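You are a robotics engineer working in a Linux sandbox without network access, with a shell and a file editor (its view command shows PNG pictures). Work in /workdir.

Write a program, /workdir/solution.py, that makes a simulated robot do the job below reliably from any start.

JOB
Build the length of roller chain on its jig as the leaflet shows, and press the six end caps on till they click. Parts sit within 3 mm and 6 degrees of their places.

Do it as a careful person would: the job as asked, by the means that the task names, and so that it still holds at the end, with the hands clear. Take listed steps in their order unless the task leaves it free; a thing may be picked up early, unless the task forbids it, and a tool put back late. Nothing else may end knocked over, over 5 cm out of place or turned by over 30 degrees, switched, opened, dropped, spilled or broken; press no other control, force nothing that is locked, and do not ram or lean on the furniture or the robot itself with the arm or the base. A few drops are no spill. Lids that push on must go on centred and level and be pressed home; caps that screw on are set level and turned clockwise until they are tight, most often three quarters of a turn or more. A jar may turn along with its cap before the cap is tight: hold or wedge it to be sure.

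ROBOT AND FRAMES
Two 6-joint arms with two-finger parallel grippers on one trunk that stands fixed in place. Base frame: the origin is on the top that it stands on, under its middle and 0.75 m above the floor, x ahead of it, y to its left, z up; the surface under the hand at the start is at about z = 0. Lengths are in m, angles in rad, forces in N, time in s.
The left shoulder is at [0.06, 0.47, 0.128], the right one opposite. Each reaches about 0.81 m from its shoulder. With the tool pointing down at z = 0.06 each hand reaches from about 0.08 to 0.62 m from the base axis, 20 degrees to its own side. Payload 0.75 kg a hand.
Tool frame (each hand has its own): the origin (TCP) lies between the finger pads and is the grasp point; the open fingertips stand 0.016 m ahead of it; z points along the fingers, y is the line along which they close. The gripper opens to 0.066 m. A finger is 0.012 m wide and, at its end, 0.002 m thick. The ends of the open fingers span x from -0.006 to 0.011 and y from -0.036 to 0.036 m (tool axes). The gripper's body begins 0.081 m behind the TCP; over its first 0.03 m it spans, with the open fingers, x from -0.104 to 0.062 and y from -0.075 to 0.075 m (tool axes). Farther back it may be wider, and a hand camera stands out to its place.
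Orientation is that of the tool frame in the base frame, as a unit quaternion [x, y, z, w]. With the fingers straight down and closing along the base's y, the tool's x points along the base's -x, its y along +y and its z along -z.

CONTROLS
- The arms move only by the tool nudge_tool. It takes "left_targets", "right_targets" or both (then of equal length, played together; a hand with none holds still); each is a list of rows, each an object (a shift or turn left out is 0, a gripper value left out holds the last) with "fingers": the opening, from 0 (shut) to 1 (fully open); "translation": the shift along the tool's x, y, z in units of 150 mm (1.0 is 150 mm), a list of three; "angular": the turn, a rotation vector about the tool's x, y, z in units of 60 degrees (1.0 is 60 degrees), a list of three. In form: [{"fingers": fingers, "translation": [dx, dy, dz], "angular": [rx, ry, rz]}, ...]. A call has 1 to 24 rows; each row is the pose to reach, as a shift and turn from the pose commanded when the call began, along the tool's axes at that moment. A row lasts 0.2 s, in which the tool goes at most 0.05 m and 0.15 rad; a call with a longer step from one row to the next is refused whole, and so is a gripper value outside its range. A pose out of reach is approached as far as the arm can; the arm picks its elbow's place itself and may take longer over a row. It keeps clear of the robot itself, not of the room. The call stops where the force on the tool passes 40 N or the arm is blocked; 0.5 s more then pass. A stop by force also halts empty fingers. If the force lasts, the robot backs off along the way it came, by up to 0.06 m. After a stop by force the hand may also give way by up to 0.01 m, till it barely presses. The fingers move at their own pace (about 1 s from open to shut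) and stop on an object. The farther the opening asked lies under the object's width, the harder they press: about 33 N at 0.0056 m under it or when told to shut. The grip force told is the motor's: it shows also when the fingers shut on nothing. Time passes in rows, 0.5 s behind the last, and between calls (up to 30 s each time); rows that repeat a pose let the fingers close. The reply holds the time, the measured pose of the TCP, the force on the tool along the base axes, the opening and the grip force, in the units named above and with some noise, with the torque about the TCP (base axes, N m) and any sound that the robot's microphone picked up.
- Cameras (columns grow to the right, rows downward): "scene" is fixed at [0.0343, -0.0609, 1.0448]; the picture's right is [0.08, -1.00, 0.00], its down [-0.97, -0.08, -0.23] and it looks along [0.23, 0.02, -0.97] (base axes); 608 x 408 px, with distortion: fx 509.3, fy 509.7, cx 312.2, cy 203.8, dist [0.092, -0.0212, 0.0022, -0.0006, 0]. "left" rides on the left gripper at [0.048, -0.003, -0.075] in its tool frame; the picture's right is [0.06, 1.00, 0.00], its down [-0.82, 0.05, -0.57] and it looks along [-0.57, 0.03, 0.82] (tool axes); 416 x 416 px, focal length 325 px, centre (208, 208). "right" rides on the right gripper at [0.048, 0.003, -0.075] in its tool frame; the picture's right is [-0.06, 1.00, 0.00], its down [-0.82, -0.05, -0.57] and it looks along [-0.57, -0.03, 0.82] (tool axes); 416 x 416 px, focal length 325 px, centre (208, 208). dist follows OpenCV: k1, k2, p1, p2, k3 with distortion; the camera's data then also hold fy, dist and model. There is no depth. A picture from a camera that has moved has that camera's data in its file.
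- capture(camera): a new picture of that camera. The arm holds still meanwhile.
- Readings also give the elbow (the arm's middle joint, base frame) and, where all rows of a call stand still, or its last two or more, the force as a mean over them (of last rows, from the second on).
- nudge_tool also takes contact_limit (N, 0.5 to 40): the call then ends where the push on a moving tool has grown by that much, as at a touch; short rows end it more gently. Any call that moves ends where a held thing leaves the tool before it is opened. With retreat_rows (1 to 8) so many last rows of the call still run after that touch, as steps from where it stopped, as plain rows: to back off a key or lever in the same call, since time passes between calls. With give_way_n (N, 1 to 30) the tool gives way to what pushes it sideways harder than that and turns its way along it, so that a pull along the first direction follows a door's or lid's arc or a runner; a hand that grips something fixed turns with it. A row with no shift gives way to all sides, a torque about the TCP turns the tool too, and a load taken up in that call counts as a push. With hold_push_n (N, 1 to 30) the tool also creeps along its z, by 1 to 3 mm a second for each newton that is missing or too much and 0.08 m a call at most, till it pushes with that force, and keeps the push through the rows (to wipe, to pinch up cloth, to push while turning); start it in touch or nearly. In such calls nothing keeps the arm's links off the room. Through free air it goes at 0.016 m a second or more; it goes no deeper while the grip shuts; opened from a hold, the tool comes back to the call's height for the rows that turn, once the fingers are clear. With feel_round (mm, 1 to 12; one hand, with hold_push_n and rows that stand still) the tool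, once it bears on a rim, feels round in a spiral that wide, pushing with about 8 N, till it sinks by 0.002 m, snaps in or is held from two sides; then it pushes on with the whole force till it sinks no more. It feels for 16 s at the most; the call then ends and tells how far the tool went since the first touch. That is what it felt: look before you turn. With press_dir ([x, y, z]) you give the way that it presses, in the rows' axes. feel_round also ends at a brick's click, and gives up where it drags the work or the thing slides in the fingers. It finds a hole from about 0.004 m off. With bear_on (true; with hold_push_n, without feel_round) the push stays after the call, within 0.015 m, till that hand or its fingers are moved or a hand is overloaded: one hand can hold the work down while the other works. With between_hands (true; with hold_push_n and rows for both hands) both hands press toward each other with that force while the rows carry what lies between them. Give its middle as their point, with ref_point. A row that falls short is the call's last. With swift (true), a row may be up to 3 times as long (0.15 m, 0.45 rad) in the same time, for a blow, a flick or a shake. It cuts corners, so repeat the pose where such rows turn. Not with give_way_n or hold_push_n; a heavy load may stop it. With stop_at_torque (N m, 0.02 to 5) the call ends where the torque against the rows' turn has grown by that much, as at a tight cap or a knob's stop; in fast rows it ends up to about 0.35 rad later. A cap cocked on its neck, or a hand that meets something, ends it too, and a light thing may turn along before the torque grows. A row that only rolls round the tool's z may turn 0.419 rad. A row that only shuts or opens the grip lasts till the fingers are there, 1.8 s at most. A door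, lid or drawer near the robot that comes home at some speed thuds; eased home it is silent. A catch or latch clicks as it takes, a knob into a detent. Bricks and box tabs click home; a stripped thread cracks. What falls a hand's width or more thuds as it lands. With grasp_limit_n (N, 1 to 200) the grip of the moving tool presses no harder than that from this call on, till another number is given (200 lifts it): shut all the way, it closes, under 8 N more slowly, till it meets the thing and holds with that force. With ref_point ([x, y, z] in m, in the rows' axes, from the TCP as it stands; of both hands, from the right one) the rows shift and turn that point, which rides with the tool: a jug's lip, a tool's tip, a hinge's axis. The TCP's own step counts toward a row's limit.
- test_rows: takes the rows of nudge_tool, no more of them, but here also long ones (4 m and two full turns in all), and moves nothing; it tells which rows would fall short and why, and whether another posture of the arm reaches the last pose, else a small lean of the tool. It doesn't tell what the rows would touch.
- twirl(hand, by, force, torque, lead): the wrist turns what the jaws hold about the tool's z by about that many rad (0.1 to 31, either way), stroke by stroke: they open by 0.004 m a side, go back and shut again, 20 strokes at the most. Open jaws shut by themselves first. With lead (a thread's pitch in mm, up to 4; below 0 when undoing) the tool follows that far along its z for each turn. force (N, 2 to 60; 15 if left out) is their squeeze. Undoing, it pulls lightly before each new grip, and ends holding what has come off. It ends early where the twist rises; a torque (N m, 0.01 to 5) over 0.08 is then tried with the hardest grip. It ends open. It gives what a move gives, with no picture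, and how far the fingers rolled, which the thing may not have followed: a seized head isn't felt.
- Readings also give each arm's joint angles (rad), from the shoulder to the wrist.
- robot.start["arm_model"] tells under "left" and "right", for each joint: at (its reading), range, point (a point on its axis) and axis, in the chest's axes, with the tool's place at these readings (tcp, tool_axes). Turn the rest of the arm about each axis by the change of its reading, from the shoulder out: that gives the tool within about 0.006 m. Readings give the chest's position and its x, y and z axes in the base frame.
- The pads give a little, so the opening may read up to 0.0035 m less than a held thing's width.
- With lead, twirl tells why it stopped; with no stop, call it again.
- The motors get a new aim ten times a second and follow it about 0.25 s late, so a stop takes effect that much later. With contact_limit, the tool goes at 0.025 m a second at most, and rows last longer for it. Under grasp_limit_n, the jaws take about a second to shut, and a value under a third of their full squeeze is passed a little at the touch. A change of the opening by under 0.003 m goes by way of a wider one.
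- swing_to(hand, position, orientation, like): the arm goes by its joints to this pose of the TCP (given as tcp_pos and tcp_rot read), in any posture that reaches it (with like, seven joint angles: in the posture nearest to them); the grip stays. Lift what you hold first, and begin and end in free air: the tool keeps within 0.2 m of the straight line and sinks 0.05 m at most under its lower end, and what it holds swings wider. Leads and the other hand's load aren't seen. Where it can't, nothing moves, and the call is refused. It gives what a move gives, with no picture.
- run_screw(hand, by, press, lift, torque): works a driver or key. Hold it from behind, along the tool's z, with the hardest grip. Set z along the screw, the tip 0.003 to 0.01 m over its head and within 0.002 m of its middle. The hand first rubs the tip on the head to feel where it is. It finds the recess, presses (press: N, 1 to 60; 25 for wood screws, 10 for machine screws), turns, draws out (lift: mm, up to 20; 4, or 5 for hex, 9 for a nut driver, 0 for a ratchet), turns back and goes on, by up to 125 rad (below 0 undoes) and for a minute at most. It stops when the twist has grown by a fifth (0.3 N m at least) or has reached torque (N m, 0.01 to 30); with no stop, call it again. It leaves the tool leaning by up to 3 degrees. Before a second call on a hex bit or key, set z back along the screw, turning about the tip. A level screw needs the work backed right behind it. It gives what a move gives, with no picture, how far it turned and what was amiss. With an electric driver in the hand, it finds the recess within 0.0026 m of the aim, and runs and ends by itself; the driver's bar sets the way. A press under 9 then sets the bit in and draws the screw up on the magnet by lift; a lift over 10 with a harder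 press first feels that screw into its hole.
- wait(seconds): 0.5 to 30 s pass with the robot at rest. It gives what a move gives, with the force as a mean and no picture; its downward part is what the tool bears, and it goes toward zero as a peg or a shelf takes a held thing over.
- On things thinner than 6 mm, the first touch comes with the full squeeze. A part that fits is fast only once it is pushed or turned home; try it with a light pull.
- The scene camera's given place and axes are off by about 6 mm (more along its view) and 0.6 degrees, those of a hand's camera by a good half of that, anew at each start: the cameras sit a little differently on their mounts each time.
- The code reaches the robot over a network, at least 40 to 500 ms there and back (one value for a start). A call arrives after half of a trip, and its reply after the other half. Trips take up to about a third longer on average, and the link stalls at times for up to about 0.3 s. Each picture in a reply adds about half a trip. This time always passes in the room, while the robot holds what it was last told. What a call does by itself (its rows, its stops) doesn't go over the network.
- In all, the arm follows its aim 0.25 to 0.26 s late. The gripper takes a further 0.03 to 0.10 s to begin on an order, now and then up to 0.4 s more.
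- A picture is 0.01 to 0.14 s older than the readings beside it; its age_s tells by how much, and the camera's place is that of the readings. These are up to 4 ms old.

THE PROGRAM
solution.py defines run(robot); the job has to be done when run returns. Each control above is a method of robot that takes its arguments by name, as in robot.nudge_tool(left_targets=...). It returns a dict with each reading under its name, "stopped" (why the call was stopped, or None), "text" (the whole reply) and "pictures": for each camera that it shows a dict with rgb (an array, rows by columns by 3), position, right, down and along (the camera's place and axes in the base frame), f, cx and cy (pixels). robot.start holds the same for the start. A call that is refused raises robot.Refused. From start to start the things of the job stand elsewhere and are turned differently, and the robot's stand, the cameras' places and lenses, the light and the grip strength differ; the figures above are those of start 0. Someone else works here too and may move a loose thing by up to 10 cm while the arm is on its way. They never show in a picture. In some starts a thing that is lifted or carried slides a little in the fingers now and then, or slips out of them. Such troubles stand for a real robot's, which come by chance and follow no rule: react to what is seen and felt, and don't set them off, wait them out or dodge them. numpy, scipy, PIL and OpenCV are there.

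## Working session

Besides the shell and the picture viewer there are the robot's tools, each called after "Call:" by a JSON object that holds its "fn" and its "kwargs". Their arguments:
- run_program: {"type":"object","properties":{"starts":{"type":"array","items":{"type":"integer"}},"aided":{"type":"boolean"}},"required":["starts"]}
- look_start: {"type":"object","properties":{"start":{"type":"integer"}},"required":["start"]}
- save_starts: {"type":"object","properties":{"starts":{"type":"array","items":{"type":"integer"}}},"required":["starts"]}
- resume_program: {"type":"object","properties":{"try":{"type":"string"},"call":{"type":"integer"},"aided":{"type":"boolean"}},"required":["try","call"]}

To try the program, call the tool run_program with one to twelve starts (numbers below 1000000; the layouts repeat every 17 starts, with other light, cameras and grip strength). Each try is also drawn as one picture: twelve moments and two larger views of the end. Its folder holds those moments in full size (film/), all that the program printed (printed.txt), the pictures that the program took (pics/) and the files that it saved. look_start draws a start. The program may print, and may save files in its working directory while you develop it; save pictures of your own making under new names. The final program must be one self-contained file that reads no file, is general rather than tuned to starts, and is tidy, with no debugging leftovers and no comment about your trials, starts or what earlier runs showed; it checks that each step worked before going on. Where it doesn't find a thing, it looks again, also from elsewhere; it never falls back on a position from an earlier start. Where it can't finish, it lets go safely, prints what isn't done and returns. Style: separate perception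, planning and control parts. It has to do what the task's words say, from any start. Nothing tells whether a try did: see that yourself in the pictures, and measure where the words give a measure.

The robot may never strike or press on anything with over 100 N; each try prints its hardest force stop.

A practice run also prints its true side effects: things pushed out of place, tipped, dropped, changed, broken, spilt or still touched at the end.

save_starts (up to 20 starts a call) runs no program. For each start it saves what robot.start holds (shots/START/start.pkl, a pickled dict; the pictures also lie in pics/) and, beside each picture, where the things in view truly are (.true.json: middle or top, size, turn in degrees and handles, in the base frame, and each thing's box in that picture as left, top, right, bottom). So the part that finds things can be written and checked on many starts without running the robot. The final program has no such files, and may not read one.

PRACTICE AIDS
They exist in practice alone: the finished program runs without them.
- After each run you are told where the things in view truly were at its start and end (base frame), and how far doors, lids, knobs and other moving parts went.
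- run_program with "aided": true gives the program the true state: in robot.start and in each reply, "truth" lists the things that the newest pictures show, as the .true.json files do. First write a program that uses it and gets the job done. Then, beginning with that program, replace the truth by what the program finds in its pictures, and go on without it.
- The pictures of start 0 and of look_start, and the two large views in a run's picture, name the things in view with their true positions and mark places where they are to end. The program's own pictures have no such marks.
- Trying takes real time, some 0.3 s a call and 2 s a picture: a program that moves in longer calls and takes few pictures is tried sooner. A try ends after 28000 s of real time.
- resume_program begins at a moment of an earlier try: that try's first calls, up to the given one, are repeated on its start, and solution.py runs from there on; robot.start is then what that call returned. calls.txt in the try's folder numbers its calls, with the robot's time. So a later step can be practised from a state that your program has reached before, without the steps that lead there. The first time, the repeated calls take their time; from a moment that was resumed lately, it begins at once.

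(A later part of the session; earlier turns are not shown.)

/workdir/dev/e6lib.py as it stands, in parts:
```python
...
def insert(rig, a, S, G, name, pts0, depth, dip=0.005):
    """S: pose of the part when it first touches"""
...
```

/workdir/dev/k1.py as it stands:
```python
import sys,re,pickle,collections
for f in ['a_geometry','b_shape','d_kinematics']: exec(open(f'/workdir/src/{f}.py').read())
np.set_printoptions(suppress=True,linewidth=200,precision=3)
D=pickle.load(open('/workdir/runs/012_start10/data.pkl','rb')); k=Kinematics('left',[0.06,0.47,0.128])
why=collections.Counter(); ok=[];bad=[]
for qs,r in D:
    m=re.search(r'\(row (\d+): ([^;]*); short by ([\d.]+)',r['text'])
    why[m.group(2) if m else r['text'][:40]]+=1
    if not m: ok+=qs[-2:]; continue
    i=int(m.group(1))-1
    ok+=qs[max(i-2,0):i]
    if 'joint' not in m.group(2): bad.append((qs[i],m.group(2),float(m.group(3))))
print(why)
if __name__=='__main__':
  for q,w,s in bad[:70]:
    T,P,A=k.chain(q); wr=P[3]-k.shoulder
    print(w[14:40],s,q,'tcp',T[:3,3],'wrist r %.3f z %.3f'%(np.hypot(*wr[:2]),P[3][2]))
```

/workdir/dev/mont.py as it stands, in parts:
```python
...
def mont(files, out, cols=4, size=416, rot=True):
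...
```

```bash
cd /workdir; cat src/d_kinematics.py src/i_control.py
```

```text
# ======================================================================================================
# Kinematics
# ======================================================================================================

SIDES = ('left', 'right')
UPPER_ARM = np.array([0.0595, 0.0, 0.3])
FOREARM, HAND_LENGTH, WRIST_REACH = 0.3, 0.2, 0.592
JOINT_LOW = np.array([-2.9, -1.72, 0.1, -2.8, 0.2, -2.9])
JOINT_HIGH = np.array([2.9, 1.17, 3.02, 2.8, 2.12, 2.9])
FULL_OPENING = 0.066


class Kinematics:
    """One arm's joints, and how its true hand and camera stand off from what the motors read."""

    # Spread of the errors: camera mount (6), joint zeros (6), the arm's stand (6).
    SPREAD = np.r_[3 * MM, 3 * MM, 6 * MM, [0.006] * 3, 0.015, 0.02, 0.02, 0.04, 0.04, 0.03, [3 * MM] * 3, [0.008] * 3]

    def __init__(self, side, shoulder):
        self.side = side
        self.sign = 1.0 if side == 'right' else -1.0
        self.shoulder = np.array(shoulder, float)
        self.errors = np.zeros(18)
        self.given_mount = np.eye(4)

    def chain(self, q):
        """The tool's pose, and a point on each joint's axis with that axis."""
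        R1 = rot_z(self.sign * q[0])
        elbow = self.shoulder + R1 @ rot_y(q[1]) @ UPPER_ARM
        R3 = R1 @ rot_y(q[1] + q[2])
        wrist = elbow + FOREARM * R3[:, 2]
        R5 = R3 @ rot_z(self.sign * q[3]) @ rot_y(q[4])
        tool = pose(wrist + HAND_LENGTH * R5[:, 2], R5 @ rot_z(self.sign * q[5]))
        points = np.array([self.shoulder, self.shoulder, elbow, wrist, wrist, wrist])
        axes = np.array([self.sign * UP, R1[:, 1], R1[:, 1], self.sign * R3[:, 2], R5[:, 1], self.sign * R5[:, 2]])
        return tool, points, axes

    def read_pose(self, q):
        return self.chain(q)[0]

    def jacobian(self, q):
        tool, points, axes = self.chain(q)
        return np.vstack([np.cross(axes, tool[:3, 3] - points).T, axes.T])

    def stand(self):
        return pose(self.shoulder) @ from_twist(self.errors[12:]) @ pose(-self.shoulder)

    def tool(self, q):
        return self.stand() @ self.read_pose(q + self.errors[6:12])

    def mount(self):
        return self.given_mount @ from_twist(self.errors[:6])

    def camera(self, q):
        return self.tool(q) @ self.mount()

    def camera_by_errors(self, q):
        """How the camera moves, as a twist in its own frame, with each of the errors."""
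        _, points, axes = self.chain(q + self.errors[6:12])
        to_camera = adjoint(inverse(self.camera(q)) @ self.stand())
        return np.hstack([np.eye(6), to_camera @ np.vstack([np.cross(points, axes).T, axes.T]),
                          to_camera @ adjoint(pose(self.shoulder))])

    def refine(self, q, position, turn, turn_noise):
        """Joint angles that agree with the coarse angle readings and with the finer readings of the pose."""
        read = self.read_pose(q)
        miss = np.r_[position - read[:3, 3], Rotation.from_matrix(turn @ read[:3, :3].T).as_rotvec()]
        weights = np.r_[[1 / (0.12 * MM)] * 3, [1 / turn_noise] * 3]
        A = np.vstack([self.jacobian(q) * weights[:, None], np.eye(6) / 0.001])
        return q + np.linalg.lstsq(A, np.r_[miss * weights, np.zeros(6)], rcond=None)[0]

    def solve(self, T, checked=True):
        """The joint readings that bring the true tool to this pose, or None if it is out of reach."""
        T = inverse(self.stand()) @ T
        wrist = T[:3, 3] - HAND_LENGTH * T[:3, 2] - self.shoulder
        upper, distance = norm(UPPER_ARM), norm(wrist)
        if checked and not (0.13 < distance < WRIST_REACH and np.hypot(wrist[0], wrist[1]) > 0.03):
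            return None
        crank = np.arctan2(UPPER_ARM[0], UPPER_ARM[2])
        bend = np.arccos(np.clip((distance ** 2 - upper ** 2 - FOREARM ** 2) / (2 * upper * FOREARM), -1, 1))
        waist = np.arctan2(wrist[1], wrist[0])
        lift = np.arctan2(np.hypot(wrist[0], wrist[1]), wrist[2]) - crank \
            - np.arctan2(FOREARM * np.sin(bend), upper + FOREARM * np.cos(bend))
        M = (rot_z(waist) @ rot_y(lift + bend + crank)).T @ T[:3, :3]
        q = np.array([self.sign * waist, lift, bend + crank, self.sign * np.arctan2(M[1, 2], M[0, 2]),
                      np.arccos(np.clip(M[2, 2], -1, 1)), self.sign * np.arctan2(M[2, 1], -M[2, 0])])
        q -= self.errors[6:12]
        return q if not checked or (np.all(q > JOINT_LOW) and np.all(q < JOINT_HIGH)) else None


def hand_turn(azimuth, lean):
    """The fingers point down and lean towards the azimuth; the camera is behind them and looks that way."""
    return rot_z(azimuth) @ rot_y(np.pi - lean)


# ======================================================================================================
# Control: the arms
# ======================================================================================================

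DRAG = np.array([0.003, 0.008, 0.0065, 0.002, 0.0015, 0.001])       # how far a sliding joint trails its aim
STICK = np.array([0.0055, 0.014, 0.012, 0.0055, 0.0055, 0.0055])    # how far it may lie from it at rest
ROW_SHIFT, ROW_TURN, MOST_ROWS = 0.15, np.pi / 3, 24


class Arm:
    """Moves one hand to true poses. It keeps count of how far each motor's aim leads its joint (the slack)."""

    def __init__(self, rig, kinematics):
        self.rig, self.kin, self.side = rig, kinematics, kinematics.side
        self.q, self.slack = np.zeros(6), np.zeros(6)
        self.opening, self.grip_force, self.force = FULL_OPENING, 0.0, np.zeros(3)

    def read(self, reply):
        turn = Rotation.from_quat(reply[self.side + '_tcp_rot']).as_matrix()
        q = self.kin.refine(np.delete(reply[self.side + '_joint angles'], 2),
                            np.array(reply[self.side + '_tcp_pos']), turn, 0.001)
        self.slack, self.q = self.slack - (q - self.q) * self.q.any(), q
        self.opening = reply[self.side + '_opening']
        self.grip_force = reply[self.side + '_gripper_force']
        self.force = np.array(reply[self.side + '_ft_force'])

    @property
    def tool(self):
        return self.kin.tool(self.q)

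    def send(self, aims, opening=None, touching=False, **options):
        """Plays these joint aims, one a row. Returns whether the call ran to its end."""
        start, before = inverse(self.kin.read_pose(self.q + self.slack)), self.q
        rows = []
        for aim in aims:
            twist = to_twist(start @ self.kin.read_pose(aim))
            rows.append({'translation': (twist[:3] / ROW_SHIFT).tolist(), 'angular': (twist[3:] / ROW_TURN).tolist()})
            if opening is not None:
                rows[-1]['fingers'] = float(np.clip(opening / FULL_OPENING, 0, 1))
        reply = self.rig.call('nudge_tool', **{self.side + '_targets': rows}, **options)
        if reply['stopped']:
            self.slack = np.zeros(6)
            return False
        self.slack = aims[-1] - self.q
        if not touching:
            way, last = np.sign(self.q - before), aims[-1] - aims[max(len(aims) - 3, 0)]
            slid = (np.abs(self.q - before) > 0.0025) & (way * last >= 0)
            self.slack = np.clip(self.slack + 0.45 * slid * (way * DRAG - self.slack), -1.2 * STICK, 1.2 * STICK)
        return True

    def follow(self, path, opening=None, touching=False, **options):
        """Goes through these joint angles, one a row, leading each joint by its drag."""
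        for first in range(0, len(path), MOST_ROWS - 1):
            aims, at, lead = [], self.q, self.slack
            for q in path[first:first + MOST_ROWS - 1]:
                moving = np.abs(q - at) > 0.25 * DRAG + 0.0007
                lead = np.where(moving, np.sign(q - at) * DRAG, lead if aims else 0)
                at = np.where(moving, q, at)
                aims.append(q + lead)
            if not self.send(aims + aims[-1:], opening, touching, **options):
                return False
        return True

    def line(self, goal, step=0.02, turn=0.1, **options):
        """A straight move, in rows of this length and this turn."""
        start = self.tool
        twist = to_twist(inverse(start) @ goal)
        count = int(np.ceil(max(norm(twist[:3]) / step, norm(twist[3:]) / turn, 1)))
        return self.follow([self.kin.solve(between(start, goal, (i + 1) / count), False) for i in range(count)],
                           **options)

    def miss(self, goal, points, dip=False):
        """How far points that ride with the tool lie from where the goal puts them; with dip, as they will
        lie once the shoulder alone has brought them to the goal's height."""
        q = self.q + (self.dip_to(goal, points) if dip else 0)
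        return carry(self.kin.tool(q), points) - carry(goal, points)

    def dip_to(self, goal, points):
        """The shoulder's turn that brings the points to the goal's height."""
        shoulder = np.array([0, 0.01, 0, 0, 0, 0])
        now, turned, wanted = (carry(T, points)[:, 2].mean() for T in (self.tool, self.kin.tool(self.q + shoulder), goal))
        return shoulder * (wanted - now) / (turned - now)

    def aim(self, goal, points, within=0.35 * MM, dip=False, tries=12):
        """Brings the points over their places with the wrist alone, whose steps are the finest."""
        urge = np.zeros(3)
        for _ in range(tries):
            miss = self.miss(goal, points, dip)[:, :2]
            if norm(miss).max() < within:
                break
            now = carry(self.tool, points)
            slopes = np.array([(carry(self.kin.tool(self.q + 1e-3 * step), points) - now)[:, :2].ravel() / 1e-3
                               for step in np.eye(6)[3:]]).T
            turn = np.linalg.solve(slopes.T @ slopes + 0.008 ** 2 * np.eye(3), -slopes.T @ miss.ravel())
            moving = np.abs(turn) * np.abs(slopes).max(0) > 0.45 * within
            lead = np.sign(turn) * np.maximum(np.abs(turn) + DRAG[3:], 0.6 * STICK[3:]) + urge * (urge * turn > 0)
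            before = self.q
            self.send([self.q + np.r_[0, 0, 0, lead * moving]] * 2)
            stuck = moving & (np.sign(turn) * (self.q - before)[3:] < 0.3 * np.abs(turn))
            urge = np.where(stuck, urge * (urge * turn > 0) + 0.0013 * np.sign(turn), 0.5 * urge)
        self.tries = _
        return norm(self.miss(goal, points, dip)[:, :2]).max()

    def dip(self, goal, points, step=1.5 * MM, **options):
        """Lowers the points to the goal's height with the shoulder alone, so that the aim is kept."""
        turn = self.dip_to(goal, points)
        count = int(np.ceil(abs(self.miss(goal, points)[:, 2].mean()) / step)) + 1
        lead = np.sign(turn) * DRAG
        return self.send([self.q + lead + turn * min(i + 1, count) / count for i in range(count + 1)][-MOST_ROWS:],
                         touching=True, **options)

    def set_fingers(self, opening, **options):
        self.send([self.q + self.slack] * 2, opening, True, **options)
```

```bash
cd /workdir; cat dev/e4.py dev/e6lib.py dev/e11run.py; cat dev/geo.py dev/mont.py
```

```text
import pickle
CAL = dict(left=[2.9,-0.5,-1.3,1.4,0.5,0.7, -0.8,1.4,5.4,10.7,7.5,-3.5, 5.3,1.3,2.3,2.5,-5.5,0.1],
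           right=[-2.7,1.3,0,0.5,-1.6,0.5, 10.6,-12.5,-2.5,-49.7,25.4,16.5, 2.3,1.9,1.2,-4.4,13.0,0.9])
class Rig:
    def __init__(self, robot):
        self.robot = robot
        self.arms = {s: Arm(self, Kinematics(s, [0.06, y, 0.128])) for s, y in zip(SIDES, (0.47, -0.47))}
        self.log = [('start', {}, robot.start)]
        self.truth = robot.start.get('truth')
        for a in self.arms.values():
            a.read(robot.start); a.kin.errors = np.array(CAL[a.side]) * MM
    def call(self, name, **kw):
        rep = getattr(self.robot, name)(**kw)
        self.log.append((name, kw, rep))
        if 'left_tcp_pos' in rep:
            for a in self.arms.values(): a.read(rep)
        if rep.get('truth'): self.truth = rep['truth']
        extra = [l for l in rep['text'].split('\n') if not l.startswith(('left_', 'right_', 'chest', 'time', 'taken', 'stops so', 'left joints', 'right joints'))]
        if extra or rep['stopped']: print('   >>', len(self.log) - 1, extra, {k: v for k, v in rep.items() if not k.startswith(('left', 'right', 'chest', 'time', 'taken', 'text', 'truth', 'pict', 'stop', 'arm_m'))})
        return rep
    def snap(self, c): return self.call('capture', camera=c)
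    def save(self): pickle.dump(self.log, open('log.pkl', 'wb'))
np.set_printoptions(suppress=True, linewidth=200, precision=2)

def run(robot):
    rig = Rig(robot)
    try: main(rig)
    finally: rig.save()
JIG = pose([0.2612, 0.0495, 0.021], rot_z(89.8 * DEG))
def slot(i, z=0): return JIG @ pose([(i - 2.5) * 0.03175, 0, z])
ENDS = np.array([[0.015875, 0, 0], [-0.015875, 0, 0]])
def near(rig, name, xy):
    c = [t for t in rig.truth if t['name'] == name]
    t = min(c, key=lambda t: norm(np.array(t['centre'][:2]) - xy)); return t
def show(rig, name, xy):
    rig.snap('scene')
    try: t = near(rig, name, xy); print('   truth', t['centre'], t['yaw'], t['tilt'], t['foot_top_z'])
    except ValueError: print('   truth none')
def state(a, tag): print(tag, '#%d' % (len(a.rig.log) - 1), 'p', a.tool[:3, 3] * 1000, 'open %.1f' % (a.opening * 1000), 'grip', a.grip_force, 'F', a.force, 'slack', a.slack * 1000)
def up(T, h): return shifted(T, [0, 0, h])
def flip_to(P, az):
    return P @ pose(turn=rot_z(np.pi)) if np.cos(heading(P) - az - np.pi / 2) < 0 else P
def pick(rig, a, P, G, opening, back=0.06, lift=0.05, **kw):
    T = P @ G
    pre = T @ pose([0, 0, -back])
    a.line(up(pre, max(0, 0.22 - pre[2, 3])), 0.03, opening=opening); a.line(pre); rig.snap(a.side)
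    a.line(T @ pose([0, 0, -0.006]), 0.01); a.line(T, 0.003)
    print('aim', a.aim(T, [[0, 0.02, 0.005], [0, -0.02, 0.005]]) * 1000, a.tries); rig.snap(a.side)
    G = inverse(P) @ a.tool
    a.set_fingers(0, **kw); state(a, 'gripped'); rig.snap(a.side)
    a.line(up(T, lift), 0.01); state(a, 'lifted'); rig.snap(a.side)
    return G
def insert(rig, a, S, G, name, pts0, depth, dip=0.005):
    """S: pose of the part when it first touches"""
    pts = carry(inverse(G), pts0)
    a.line(up(S, 0.02) @ G, 0.015); rig.snap(a.side)
    a.line(up(S, 0.008) @ G, 0.004); a.line(up(S, 0.002) @ G, 0.002)
    print('aim', a.aim(S @ G, pts, dip=True) * 1000, a.tries, a.miss(S @ G, pts)[0] * 1000); rig.snap(a.side)
    show(rig, name, S[:2, 3])
    a.dip(up(S, -dip) @ G, pts); state(a, 'dipped'); print(a.miss(S @ G, pts)[0] * 1000); rig.snap(a.side)
    a.line(up(S, -depth) @ G, 0.002 if depth < 0.02 else 0.005, touching=True); state(a, 'down'); print(a.miss(S @ G, pts)[0] * 1000); rig.snap(a.side)
    show(rig, name, S[:2, 3])
    a.send([a.q] * 2, touching=True)
    a.set_fingers(a.opening + 0.008); state(a, 'opened'); rig.snap(a.side)
def look(rig, a):
    for y, lean, az, z in [(0.08, 0, 0, 0.2), (0.02, 40, 0, 0.18), (0.06, 30, -50, 0.19)]:
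        a.line(pose([0.25, y, z], hand_turn(az * DEG, lean * DEG)), opening=0.066); rig.snap(a.side)
ONE = np.zeros((1, 3))
def main(rig):
    L, R = rig.arms['left'], rig.arms['right']
    global JIG; JIG = shifted(JIG, [-0.001, 0, 0])
    for name, xy, s, az, lean, depth in [('outer plate', (0.206, 0.423), 4.5, 0, 0, 0.035)]:
        L.line(up(L.tool, 0.22 - L.tool[2, 3]))
        L.line(pose([xy[0] + 0.03, xy[1], 0.22], hand_turn(az * DEG, 0.)), 0.03, opening=0.066)
        rig.snap('scene'); rig.snap('left'); t = near(rig, name, xy)
        P = flip_to(pose(t['centre'][:2] + [t['foot_top_z'][0]], rot_z(t['yaw'] * DEG)), az * DEG)
        G = pose([0, 0, 0.0], hand_turn(-np.pi / 2, lean * DEG)) @ pose([-0.0028, 0, -0.0166])
        T = P @ G
        L.line(up(T, 0.05), opening=0.058); L.line(up(T, 0.008), 0.01); L.line(up(T, 0.003), 0.002); state(L, 'over')
        L.aim(T, [[0, 0.02, 0.016], [0, -0.02, 0.016]]); rig.snap('left')
        for dz in [0.001, 0, -0.001, -0.002, -0.003]:
            L.line(up(T, dz), 0.001, touching=True); state(L, 'touch')
        rig.snap('left')
        G = inverse(P) @ L.tool
        L.set_fingers(0); state(L, 'gripped'); rig.snap('left')
        L.line(up(T, 0.04), 0.01); rig.snap('left')
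        if L.opening < 0.01: return
        L.line(up(L.tool, 0.2 - L.tool[2, 3]))
        insert(rig, L, slot(s, 0.135), G, name, ENDS, depth, 0.007)
        L.line(up(L.tool, 0.2 - L.tool[2, 3]), 0.01); rig.snap('left')
        show(rig, name, slot(s)[:2, 3])
    look(rig, L)
    L.line(pose([0.3, 0.35, 0.25], hand_turn(0, 0)))
    for xy, s, az, lean, h in [((0.26, -0.17), 0, 0, 30, 0.09), ((0.264, -0.234), 1, 90, 10, 0.1), ((0.267, -0.299), 2, 45, 20, 0.1)]:
        name = 'conveyor roller'
        R.line(pose([xy[0], xy[1], 0.22], hand_turn(az * DEG, lean * DEG)), 0.03, opening=0.066)
        rig.snap('scene'); rig.snap('right'); t = near(rig, name, xy)
        if norm(np.array(t['centre'][:2]) - xy) > 0.003: print('moved', t['centre'])
        P = pose(t['centre'][:2] + [t['foot_top_z'][0]], rot_z(az * DEG))
        G = pose([0, 0, h], hand_turn(0, lean * DEG)) @ pose([-0.0028, 0, -0.004])
        G = pick(rig, R, P, G, 0.04, lift=0.04)
        R.line(up(R.tool, 0.28 - R.tool[2, 3]))
        insert(rig, R, pose(slot(s, 0.135)[:3, 3], rot_z(az * DEG)), G, name, ONE, 0.105, 0.007)
        R.line(up(R.tool, 0.22 - R.tool[2, 3]), 0.01); rig.snap('right')
        show(rig, name, slot(s)[:2, 3])
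    for xy, s, az, lean in [((0.158, -0.176), 0, 0, 0), ((0.162, -0.241), 1, 0, 25)]:
        name = 'end cap'
        R.line(pose([xy[0], xy[1], 0.22], hand_turn(az * DEG, lean * DEG)), 0.03, opening=0.066)
        rig.snap('scene'); rig.snap('right'); t = near(rig, name, xy)
        P = pose(t['centre'][:2] + [t['foot_top_z'][0]], rot_z(az * DEG))
        G = pose([0, 0, 0.009], hand_turn(0, lean * DEG)) @ pose([-0.0028, 0, -0.011])
        G = pick(rig, R, P, G, 0.036, lift=0.04)
        R.line(up(R.tool, 0.22 - R.tool[2, 3]))
        S = pose(slot(s, 0.135)[:3, 3], rot_z(az * DEG)); a = R; pts = carry(inverse(G), ONE)
        a.line(up(S, 0.02) @ G, 0.015); rig.snap(a.side)
        a.line(up(S, 0.008) @ G, 0.004); a.line(up(S, 0.002) @ G, 0.002)
        print('aim', a.aim(S @ G, pts, dip=True) * 1000, a.tries, a.miss(S @ G, pts)[0] * 1000); rig.snap(a.side)
        a.dip(up(S, -0.005) @ G, pts); state(a, 'dipped'); print(a.miss(S @ G, pts)[0] * 1000); rig.snap(a.side)
        for d in [0.008, 0.011, 0.015, 0.02]:
            a.line(up(S, -d) @ G, 0.002, touching=True); state(a, 'down'); print(a.miss(S @ G, pts)[0] * 1000)
        rig.snap(a.side); show(rig, name, S[:2, 3])
        a.send([a.q] * 2, touching=True)
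        a.set_fingers(a.opening + 0.008); rig.snap(a.side)
        R.line(up(R.tool, 0.2 - R.tool[2, 3]), 0.01); rig.snap('right')
        show(rig, name, slot(s)[:2, 3])
    R.line(pose([0.22, 0.02, 0.2], hand_turn(0, 0.6)), opening=0.066); rig.snap('right')
import pickle, numpy as np, cv2
from scipy.spatial.transform import Rotation as Rot
def camR(p): 
    R=np.array([p['right'],p['down'],p['along']],float).T
    u,_,vt=np.linalg.svd(R); return u@vt
def proj(p,X,R=None,t=None):
    R=camR(p) if R is None else R; t=np.array(p['position']) if t is None else t
    c=(np.atleast_2d(X)-t)@R
    x=c[:,:2]/c[:,2:]
    if 'dist' in p and p['dist'] is not None:
        k1,k2,p1,p2,k3=p['dist'][:5]; r2=(x**2).sum(1); a,b=x.T
        g=1+k1*r2+k2*r2**2+k3*r2**3
        x=np.c_[a*g+2*p1*a*b+p2*(r2+2*a*a), b*g+p1*(r2+2*b*b)+2*p2*a*b]
    return x*[p['f'],p.get('fy',p['f'])]+[p['cx'],p['cy']]
def load(d):
    return pickle.load(open(f'/workdir/runs/{d}/log.pkl','rb'))
def shots(d):
    """(camera, picture, last readings, previous readings, truth) for each capture."""
    L=load(d); out=[]; last=L[0][2]; prev=last
    for n,kw,r in L:
        if n=='capture': out.append((kw['camera'],r['pictures'][kw['camera']],last,prev,r.get('truth')))
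        elif 'left_tcp_pos' in r: prev=last; last=r
    return out
def tile(ims,cols,out='/tmp/a.png'):
    h,w=ims[0].shape[:2]; rows=(len(ims)+cols-1)//cols
    W=np.zeros((rows*h,cols*w,3),np.uint8)
    for i,m in enumerate(ims): W[i//cols*h:i//cols*h+m.shape[0],i%cols*w:i%cols*w+m.shape[1]]=m if m.ndim==3 else m[...,None]
    cv2.imwrite(out,W[...,::-1])
import sys, glob, os
from PIL import Image, ImageDraw
def mont(files, out, cols=4, size=416, rot=True):
    rows=(len(files)+cols-1)//cols
    W=Image.new('RGB',(size*cols,size*rows))
    for i,f in enumerate(files):
        im=Image.open(f).convert('RGB')
        if im.size[0]==im.size[1]:
            if rot: im=im.rotate(180)
            im=im.resize((size,size),Image.LANCZOS)
        else: im=im.resize((size,int(size*im.size[1]/im.size[0])),Image.LANCZOS)
        ImageDraw.Draw(im).text((3,3),os.path.basename(f)[:-4],fill=(255,0,0))
        W.paste(im,((i%cols)*size,(i//cols)*size))
    W.save(out)
if __name__=='__main__':
    d=sys.argv[1]; a=int(sys.argv[2]); b=int(sys.argv[3]); cols=int(sys.argv[4]) if len(sys.argv)>4 else 4
    size=int(sys.argv[5]) if len(sys.argv)>5 else 416
    fs=sorted(glob.glob(d+'/pics/*.png'),key=lambda f:int(os.path.basename(f).split('_')[0]))
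    print(len(fs))
    mont(fs[a:b],'/tmp/a.png',cols,size)
```

```bash
cd /workdir; cat dev/study.py dev/study4.py; cat dev/k3.py
```

```text
import sys; sys.path.insert(0,'/workdir/dev')
exec(open('/workdir/src/a_geometry.py').read()); exec(open('/workdir/src/b_shape.py').read())
from geo import shots, tile, camR, pickle
import base
np.set_printoptions(suppress=True,linewidth=200,precision=2)
MIX=np.array([[1/3,1/3,1/3],[0.9,0,-0.9],[-0.5,1,-0.5]],np.float32)
class V:
    def __init__(s,p,mask=None):
        s.rgb=p['rgb']; s.T0=pose(p['position'],camR(p)); s.T=s.T0.copy(); s.f=p['f']; s.c=np.array([p['cx'],p['cy']])-0.5
        s.im=cv2.GaussianBlur(s.rgb.astype(np.float32)@MIX.T,(0,0),0.6)
        s.mask=np.zeros(s.rgb.shape[:2],bool) if mask is None else mask
    def project(s,X,T=None):
        c=carry(inverse(s.T if T is None else T),X); return c[:,:2]/np.maximum(c[:,2:],1e-3)*s.f+s.c,c
    def sample(s,uv):
        u=uv.reshape(len(uv),-1,2).astype(np.float32)
        return cv2.remap(s.im,u[...,0],u[...,1],cv2.INTER_LINEAR,borderMode=cv2.BORDER_REPLICATE).reshape(uv.shape[:-1]+(3,))
    def visible(s,shape,T,others):
        eye=carry(inverse(T),s.T[:3,3]); P,Tg,hole,w,ids=shape.edges(eye)
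        X=carry(T,P); uv,c=s.project(X)
        ok=(c[:,2]>0.02)&(uv.min(1)>3)&(uv.max(1)<412)
        ok[ok]=~s.mask[uv[ok,1].astype(int),uv[ok,0].astype(int)]
        ok[ok]=~shape.hides(P[ok]+hole[ok,None]*UP*0.002*np.sign(eye[2]-P[ok,2:]),eye,-0.0001)
        for sh,To in others:
            if sh is not shape or To is not T: ok[ok]=~sh.hides(carry(inverse(To),X[ok]),carry(inverse(To),s.T[:3,3]),-0.0001)
        uv2,_=s.project(carry(T,P+Tg*1e-4)); t=unit(uv2-uv)
        n=np.c_[t[:,1],-t[:,0]]
        # holes: let the normal point out of the hole
        uv3,_=s.project(carry(T,P+np.cross(Tg,UP)*1e-4)); n*=np.where(((uv3-uv)*n).sum(1)<0,-1,1)[:,None]
        return P[ok],uv[ok],n[ok],hole[ok],w[ok],ids[ok]
    def strength(s,uv,n,hole,off):
        t=np.c_[-n[:,1],n[:,0]]
        g=uv[:,None,None]+n[:,None,None]*off[None,:,None,None]+t[:,None,None]*np.array([-0.8,0,0.8])[None,None,:,None]
        a=s.sample(g+0.6*n[:,None,None]).mean(2); b=s.sample(g-0.6*n[:,None,None]).mean(2)
        d=a-b; m=norm(d)
        m=np.where(hole[:,None],np.maximum(d[...,0],0),m)
        return m
    def match(s,uv,n,hole,rng):
        off=np.arange(-rng,rng+0.01,0.5)
        m=s.strength(uv,n,hole,off)
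        peak=np.zeros_like(m,bool); peak[:,1:-1]=(m[:,1:-1]>=m[:,:-2])&(m[:,1:-1]>m[:,2:])
        sc=np.where(peak,np.sqrt(m)*np.exp(-0.5*(off/(0.7*rng))**2),0)
        k=np.clip(sc.argmax(1),1,len(off)-2); i=np.arange(len(k))
        a,b,c=m[i,k-1],m[i,k],m[i,k+1]
        d=off[k]+0.5*np.clip(0.5*(a-c)/np.minimum(a-2*b+c,-1e-6),-0.5,0.5)
        return d,np.where(sc.max(1)>0,np.clip((b-3)/8,0,1),0)
    def jac(s,X,n):
        uv,c=s.project(X); z=c[:,2]
        g=np.c_[n*s.f/z[:,None],-(n*c[:,:2]).sum(1)*s.f/z**2]
        return np.c_[-g,np.cross(g,c)],g@s.T[:3,:3].T   # camera twist; world shift of the point
def draw(v,bodies,k=1,box=None):
    im=cv2.resize(v.rgb,None,fx=k,fy=k,interpolation=cv2.INTER_CUBIC)
    for sh,T in bodies:
        for u in v.visible(sh,T,bodies)[1]: cv2.circle(im,tuple(np.round(((u+0.5)*k-0.5)*16).astype(int)),10 if k<2 else 16,(0,255,0),-1,cv2.LINE_AA,4)
    return im[::-1,::-1]
from study import *
N,x0,VS=pickle.load(open('/tmp/matches.pkl','rb'))
def screw(pt,ax,a): R=rotation(ax*a); return pose(pt-R@pt,R)
def prep(v):
    s=v['side']; q=base.joints(v['r'],s); p,R,pts,axs=base.fk(s,q,True)
    ms=[(0.8,(pts[1]+pts[2])/2,1),(0.7,(pts[2]+pts[3])/2,2),(1.0,pts[3]+0.09*R[:,2]-0.008*R[:,0],5)]
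    v['tau']=np.array([sum(axs[j]@np.cross(c-pts[j],[0,0,-9.8*m]) for m,c,k in ms if k>=j) for j in range(6)])
    v['q']=q; v['pts']=pts; v['axs']=axs; v['dq']=q-base.joints(v['rp'],s); v['R']=R
    J=np.vstack([np.cross(axs,p-pts).T,axs.T]); v['ft']=J.T@np.r_[v['r'][s+'_ft_force'],v['r'][s+'_wrist_torque']]
for v in VS: prep(v)
SIG=dict(f=[.02],cc=[3,3],k1=[.03],mount=[.003]*3+[.006]*3,off=[.02]*6,base=[.003]*3+[.006]*3,grav=[.005]*6,gain=[.01]*6,sin=[.01]*12,back=[.003]*6,ft=[.003]*6,length=[.003]*4,skew=[.005]*5,sin2=[.005]*12)
def model(v,th):
    g=lambda k,n: th.get(k,np.zeros(n))
    q=v['q']; d=g('off',6)+g('grav',6)*v['tau']+g('gain',6)*(q-[0,0,1.5,0,1.5,0])+g('sin',12)[:6]*np.sin(q)+g('sin',12)[6:]*np.cos(q)+g('back',6)*np.sign(v['dq'])+g('ft',6)*v['ft']+g('sin2',12)[:6]*np.sin(2*q)+g('sin2',12)[6:]*np.cos(2*q)
    S=pose(v['pts'][0]); T=S@from_twist(g('base',6))@inverse(S); P=v['pts']; A=v['axs']; L=g('length',4); K=g('skew',5)
    for j in range(6):
        T=T@screw(P[j],A[j],d[j])
        if j<5: T=T@screw(P[j+1],unit(np.cross(A[j],A[j+1])) if j!=1 else unit(P[2]-P[1]),K[j])
        if j==1: T=T@pose(unit(P[2]-P[1])*L[0]+A[1]*L[2])
        if j==2: T=T@pose(unit(P[3]-P[2])*L[1]+np.cross(A[2],unit(P[3]-P[2]))*L[3])
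    return T@v['T0']@from_twist(g('mount',6))
def fit(keys,verbose=False):
    groups=sorted({(v['run'],v['side']) for v in VS}); sig=np.concatenate([SIG[k] for k in keys]); n=len(sig); nx=len(N)
    def unpack(t):
        o={};i=0
        for k in keys: o[k]=t[i:i+len(SIG[k])]*SIG[k]; i+=len(SIG[k])
        return o
    z=np.zeros(nx+n*len(groups)); Ms={}
    for it in range(8):
        H=np.diag([1e7 if k in('ah','bh','cr','jc') else 1/25 for k in N]+[1.]*(n*len(groups))); g=-H@z; rs=[]; noise=[]
        for i,v in enumerate(VS):
            a=nx+n*groups.index((v['run'],v['side'])); t=z[a:a+n]; Ti=inverse(v['T']); e=to_twist(Ti@model(v,unpack(t)))
            if it in(0,3): Ms[i]=np.array([(to_twist(Ti@model(v,unpack(t+0.01*u)))-e)/0.01 for u in np.eye(n)]).T
            ii=lambda t: (lambda u: np.r_[u.get('f',[0]),u.get('cc',[0,0]),u.get('k1',[0])])(unpack(t)); II=v['I']@np.array([ii(u) for u in np.eye(n)]).T
            r=v['res']-v['J']@e-v['K']@z[:nx]-II@t; W=v['W']/(1+(v['res']/0.5)**2)**1.5/0.5**2
            A=np.c_[v['K'],v['J']@Ms[i]+II]; idx=np.r_[:nx,a:a+n]
            JW=v['J'].T*W; Ci=np.linalg.inv(JW@v['J']+np.diag(1/np.array([.0002]*3+[.0007]*3)**2)); C=JW@A
            H[np.ix_(idx,idx)]+=A.T@(A*W[:,None])-C.T@Ci@C; g[idx]+=A.T@(W*r)-C.T@Ci@JW@r
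            rs.append(r[(W>1)]); noise.append(Ci@JW@r)
        z+=np.linalg.solve(H,g)
    rs=np.concatenate(rs); noise=np.array(noise)
    print(keys,'px med %.3f rms %.3f'%(np.median(abs(rs)),rs.std()),'noise',noise.std(0)*1000)
    if verbose:
        print({k:round(float(a),2) for k,a in zip(N,x0+z[:nx])})
        for i,gp in enumerate(groups): print(gp,{k:np.round(a*1000,1).tolist() for k,a in unpack(z[nx+n*i:nx+n*i+n]).items()})

b=['mount','off','base','f']
fit(b,True)
for k in ['cc','k1','grav','length','skew','sin']: fit(b+[k],k in('k1',))
from k1 import *
from scipy.optimize import minimize
def hand_balls(opening):
    h=opening/2/MM
    finger=[(5.5,1,14.5,2),(0,1,14.5,2),(6,2,9,3),(-1.5,2,9,3),(7,4,1,4.5),(-3.5,4,1,4.5),(9,7,-10,7),(-6,7,-10,7),(11,11,-26,10),(-11,11,-26,10),(16,15,-47,13),(-16,15,-47,13),(8,16,-65,14),(-8,16,-65,14)]
    B=[(x,s*(h+y),z,r) for s in(1,-1) for x,y,z,r in finger]
    B+=[(x,y,-90,19) for x in(-9,9) for y in(-62,-37,-12,12,37,62)]
    B+=[(0,0,-125,33),(0,0,-165,35),(0,0,-200,38),(51,0,-80,12),(34,0,-82,8),(-46,0,-132,16)]+[(x,y,z,23) for x,z in((-72,-127),(-89,-114)) for y in(-7,7)]
    return np.array(B)*MM
B=hand_balls(0.066)
Q=np.array(ok+[b[0] for b in bad]); y=np.r_[np.ones(len(ok)),-np.ones(len(bad))]
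X=np.array([carry(k.read_pose(q),B[:,:3]) for q in Q]); E=np.array([k.chain(q)[1][2] for q in Q])
def cyl(X,c,r,h):
    g=np.stack([np.hypot(X[...,0]-c[0],X[...,1]-c[1])-r,X[...,2]-h],-1); return (norm(np.maximum(g,0))+np.minimum(g.max(-1),0)-B[:,3]).min(1)
def parts(p):
    a=k.shoulder; u=unit(np.array([rot_z(-q[0])@rot_y(q[1])@UP for q in Q]))[:,None]; t=np.clip(((X-a)*u).sum(-1),0,0.3)
    return np.array([cyl(X,(0.06,0.47),p[0],p[1]),cyl(X,(0.06,0.47),p[2],p[3]),(norm(X-a-t[...,None]*u)-B[:,3]).min(1)-p[4],cyl(X,(0,0),p[5],p[6]),cyl(X,(0,0),p[7],2)])
def loss(p): return np.logaddexp(0,-y*parts(p/100).min(0)/0.004).sum()
best=None
for p0 in ([11,3,7,15,4,7,10,3],[12,8,5,16,3,8,5,4],[9,12,13,2,3,6,15,2]):
    r=minimize(loss,np.array(p0,float),method='Powell'); d=parts(r.x/100); m=d.min(0)
    print(r.fun,r.x,'bad max',np.sort(m[y<0])[-6:],'ok min',np.sort(m[y>0])[:8],np.bincount(d[:,y<0].argmin(0)))
X=np.array([carry(k.read_pose(q),B[:,:3]) for q in [[1.014,-.577,2.738,-.399,.823,1.234]]]); Q=np.array([[1.014,-.577,2.738,-.399,.823,1.234]]); print(parts(r.x/100).T)
```

View /workdir/start0/pics/000_scene.png

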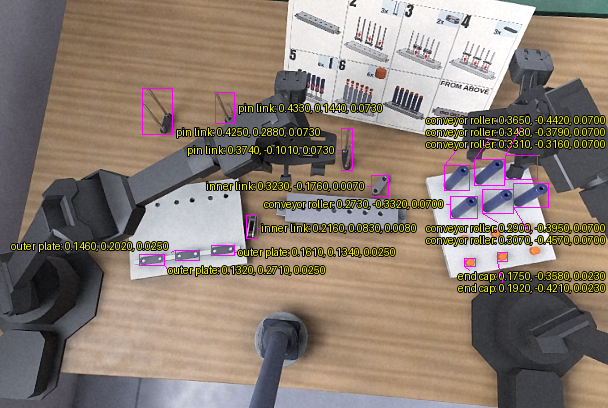

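```bash
cd /workdir; python3 dev/mont.py runs/003_start3 0 16 4 416; cat dev/rect.py; ls runs/003_start3 runs/005_start10 | head -30
```

```text
27
from geo import *
ims=[]
for s in range(17):
    st=pickle.load(open(f'/workdir/shots/{s}/start.pkl','rb')); p=st['pictures']['scene']
    xs=np.arange(0.8,-0.1,-0.004); ys=np.arange(0.75,-0.65,-0.004)
    X,Y=np.meshgrid(xs,ys,indexing='ij'); uv=proj(p,np.c_[X.ravel(),Y.ravel(),0*X.ravel()]).astype(np.float32).reshape(X.shape+(2,))
    im=cv2.remap(p['rgb'],uv[...,0],uv[...,1],cv2.INTER_LINEAR)
    for x in (0.4,0.5): r=int((0.8-x)/0.004); im[r,::3]=(255,0,0)
    for y in (0.6,0,-0.5): c=int((0.75-y)/0.004); im[::3,c]=(255,0,0)
    for sd in ('left','right'):
        t=st[sd+'_tcp_pos']; cv2.circle(im,(int((0.75-t[1])/0.004),int((0.8-t[0])/0.004)),3,(0,255,0),-1)
    cv2.putText(im,'%d z %.2f %.2f'%(s,st['left_tcp_pos'][2],st['right_tcp_pos'][2]),(3,14),0,0.5,(255,255,0),1); ims.append(im)
tile(ims,5)
runs/003_start3:
calls.txt
film
film.png
log.pkl
pics
printed.txt
solution.py

runs/005_start10:
calls.txt
film
film.png
log.pkl
pics
printed.txt
solution.py
```

View /tmp/a.png

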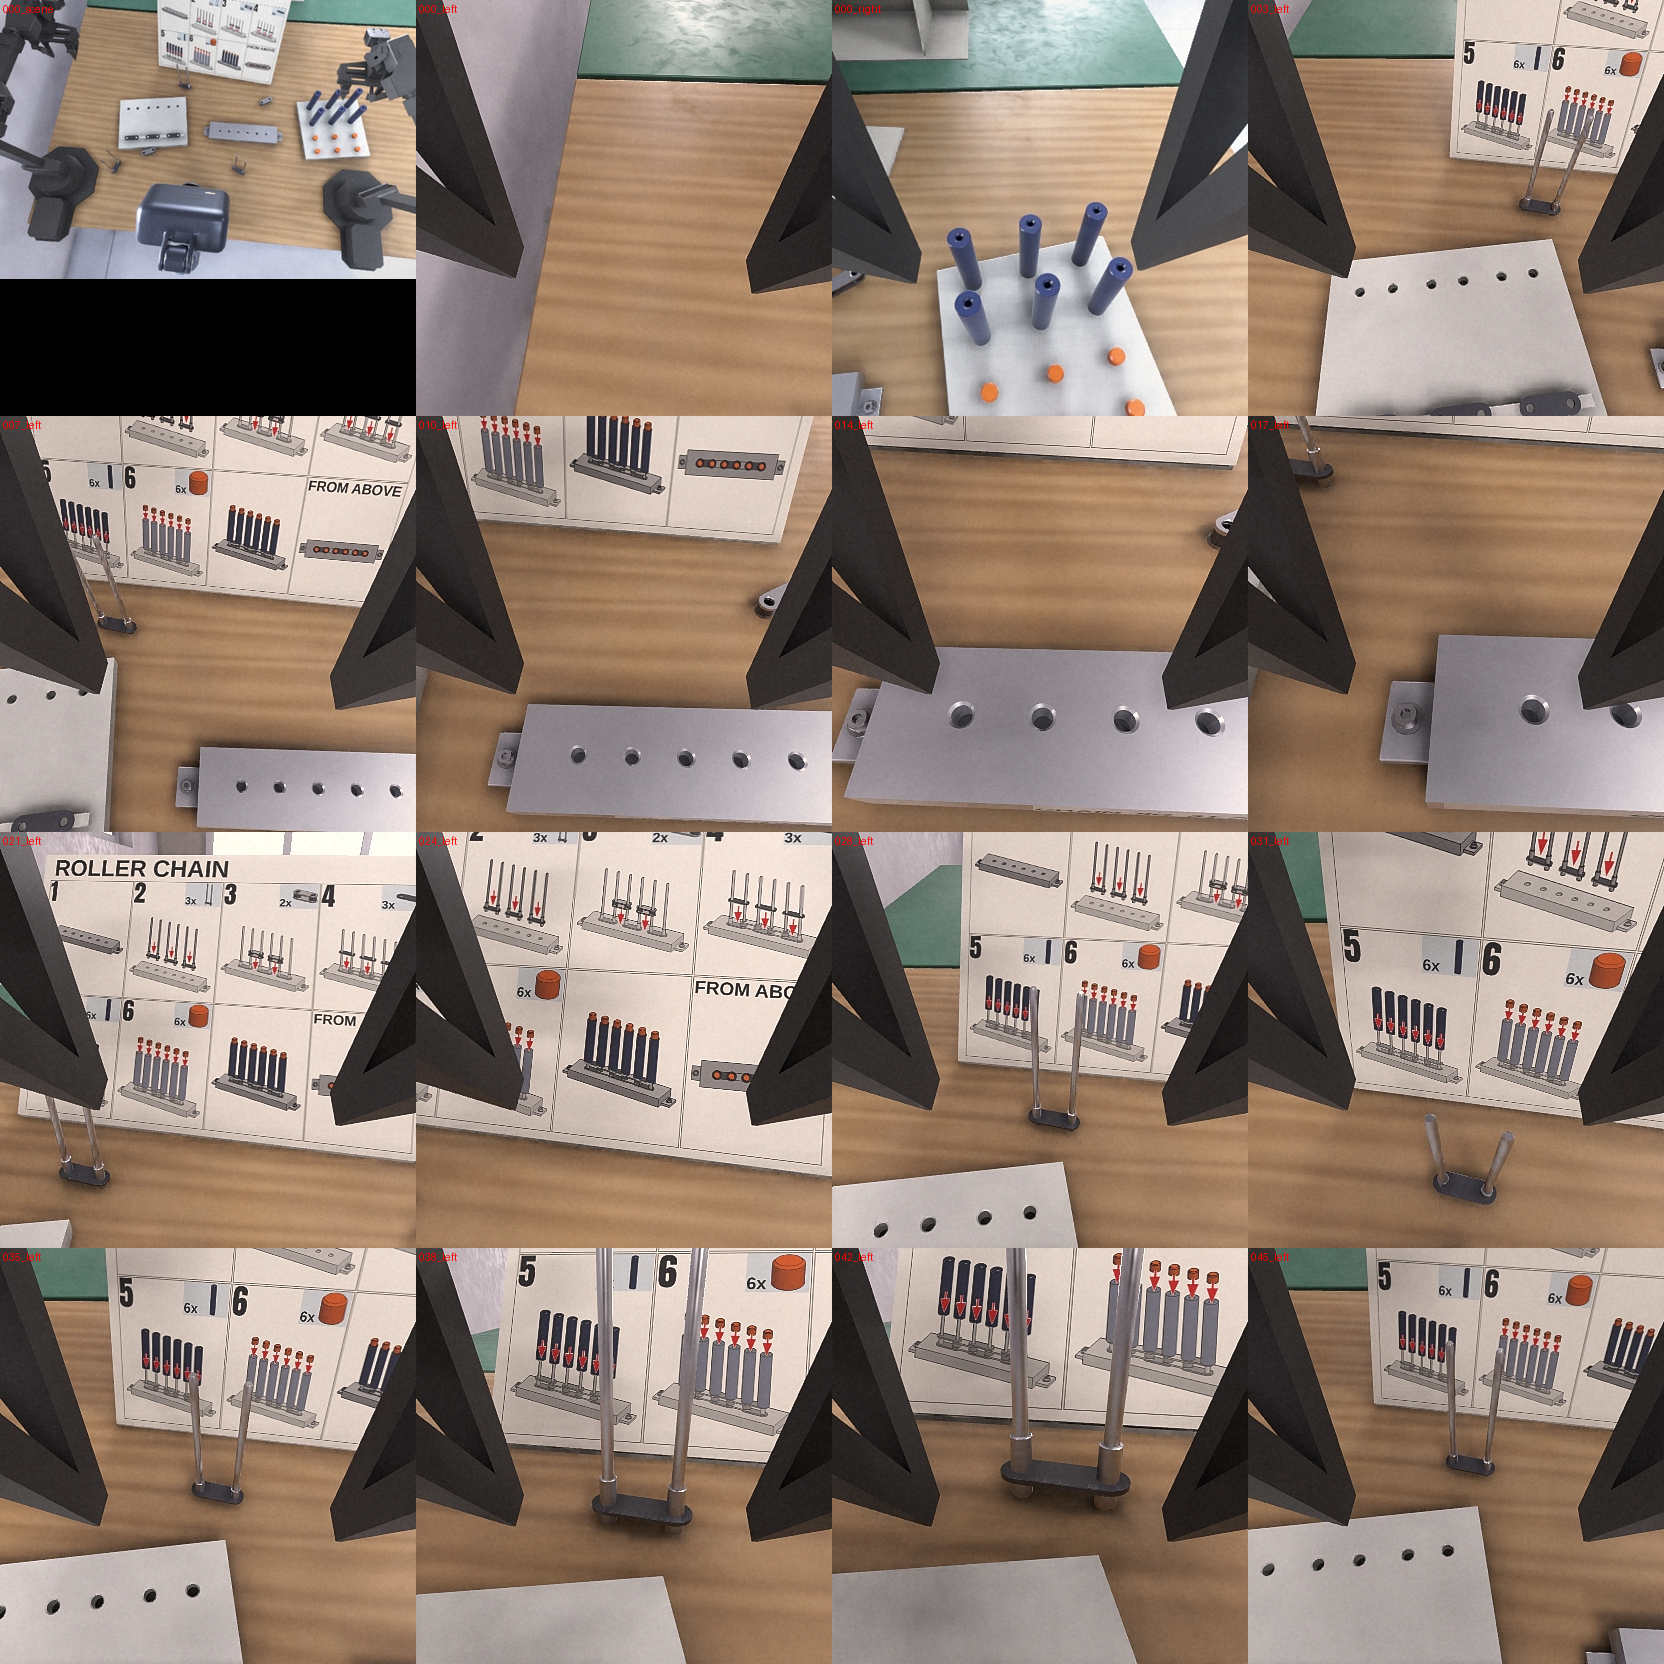

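```bash
cd /workdir; ls runs/014_start10/pics | wc -l; python3 - <<'E'
import sys,glob,os; sys.path.insert(0,'dev')
from mont import mont
def fs(r): return [f for f in sorted(glob.glob(f'runs/{r}/pics/*.png'),key=lambda f:int(os.path.basename(f).split('_')[0])) if 'scene' not in f]
a=fs('014_start10'); b=fs('011_start10'); c=fs('013_start10')
print(len(a),len(b),len(c))
mont(b[2:14:2]+c[2:14:2]+a[14:26:2]+a[-13::2][:7],'/tmp/a.png',5,380)
E
```

```text
186
71 47 27
```

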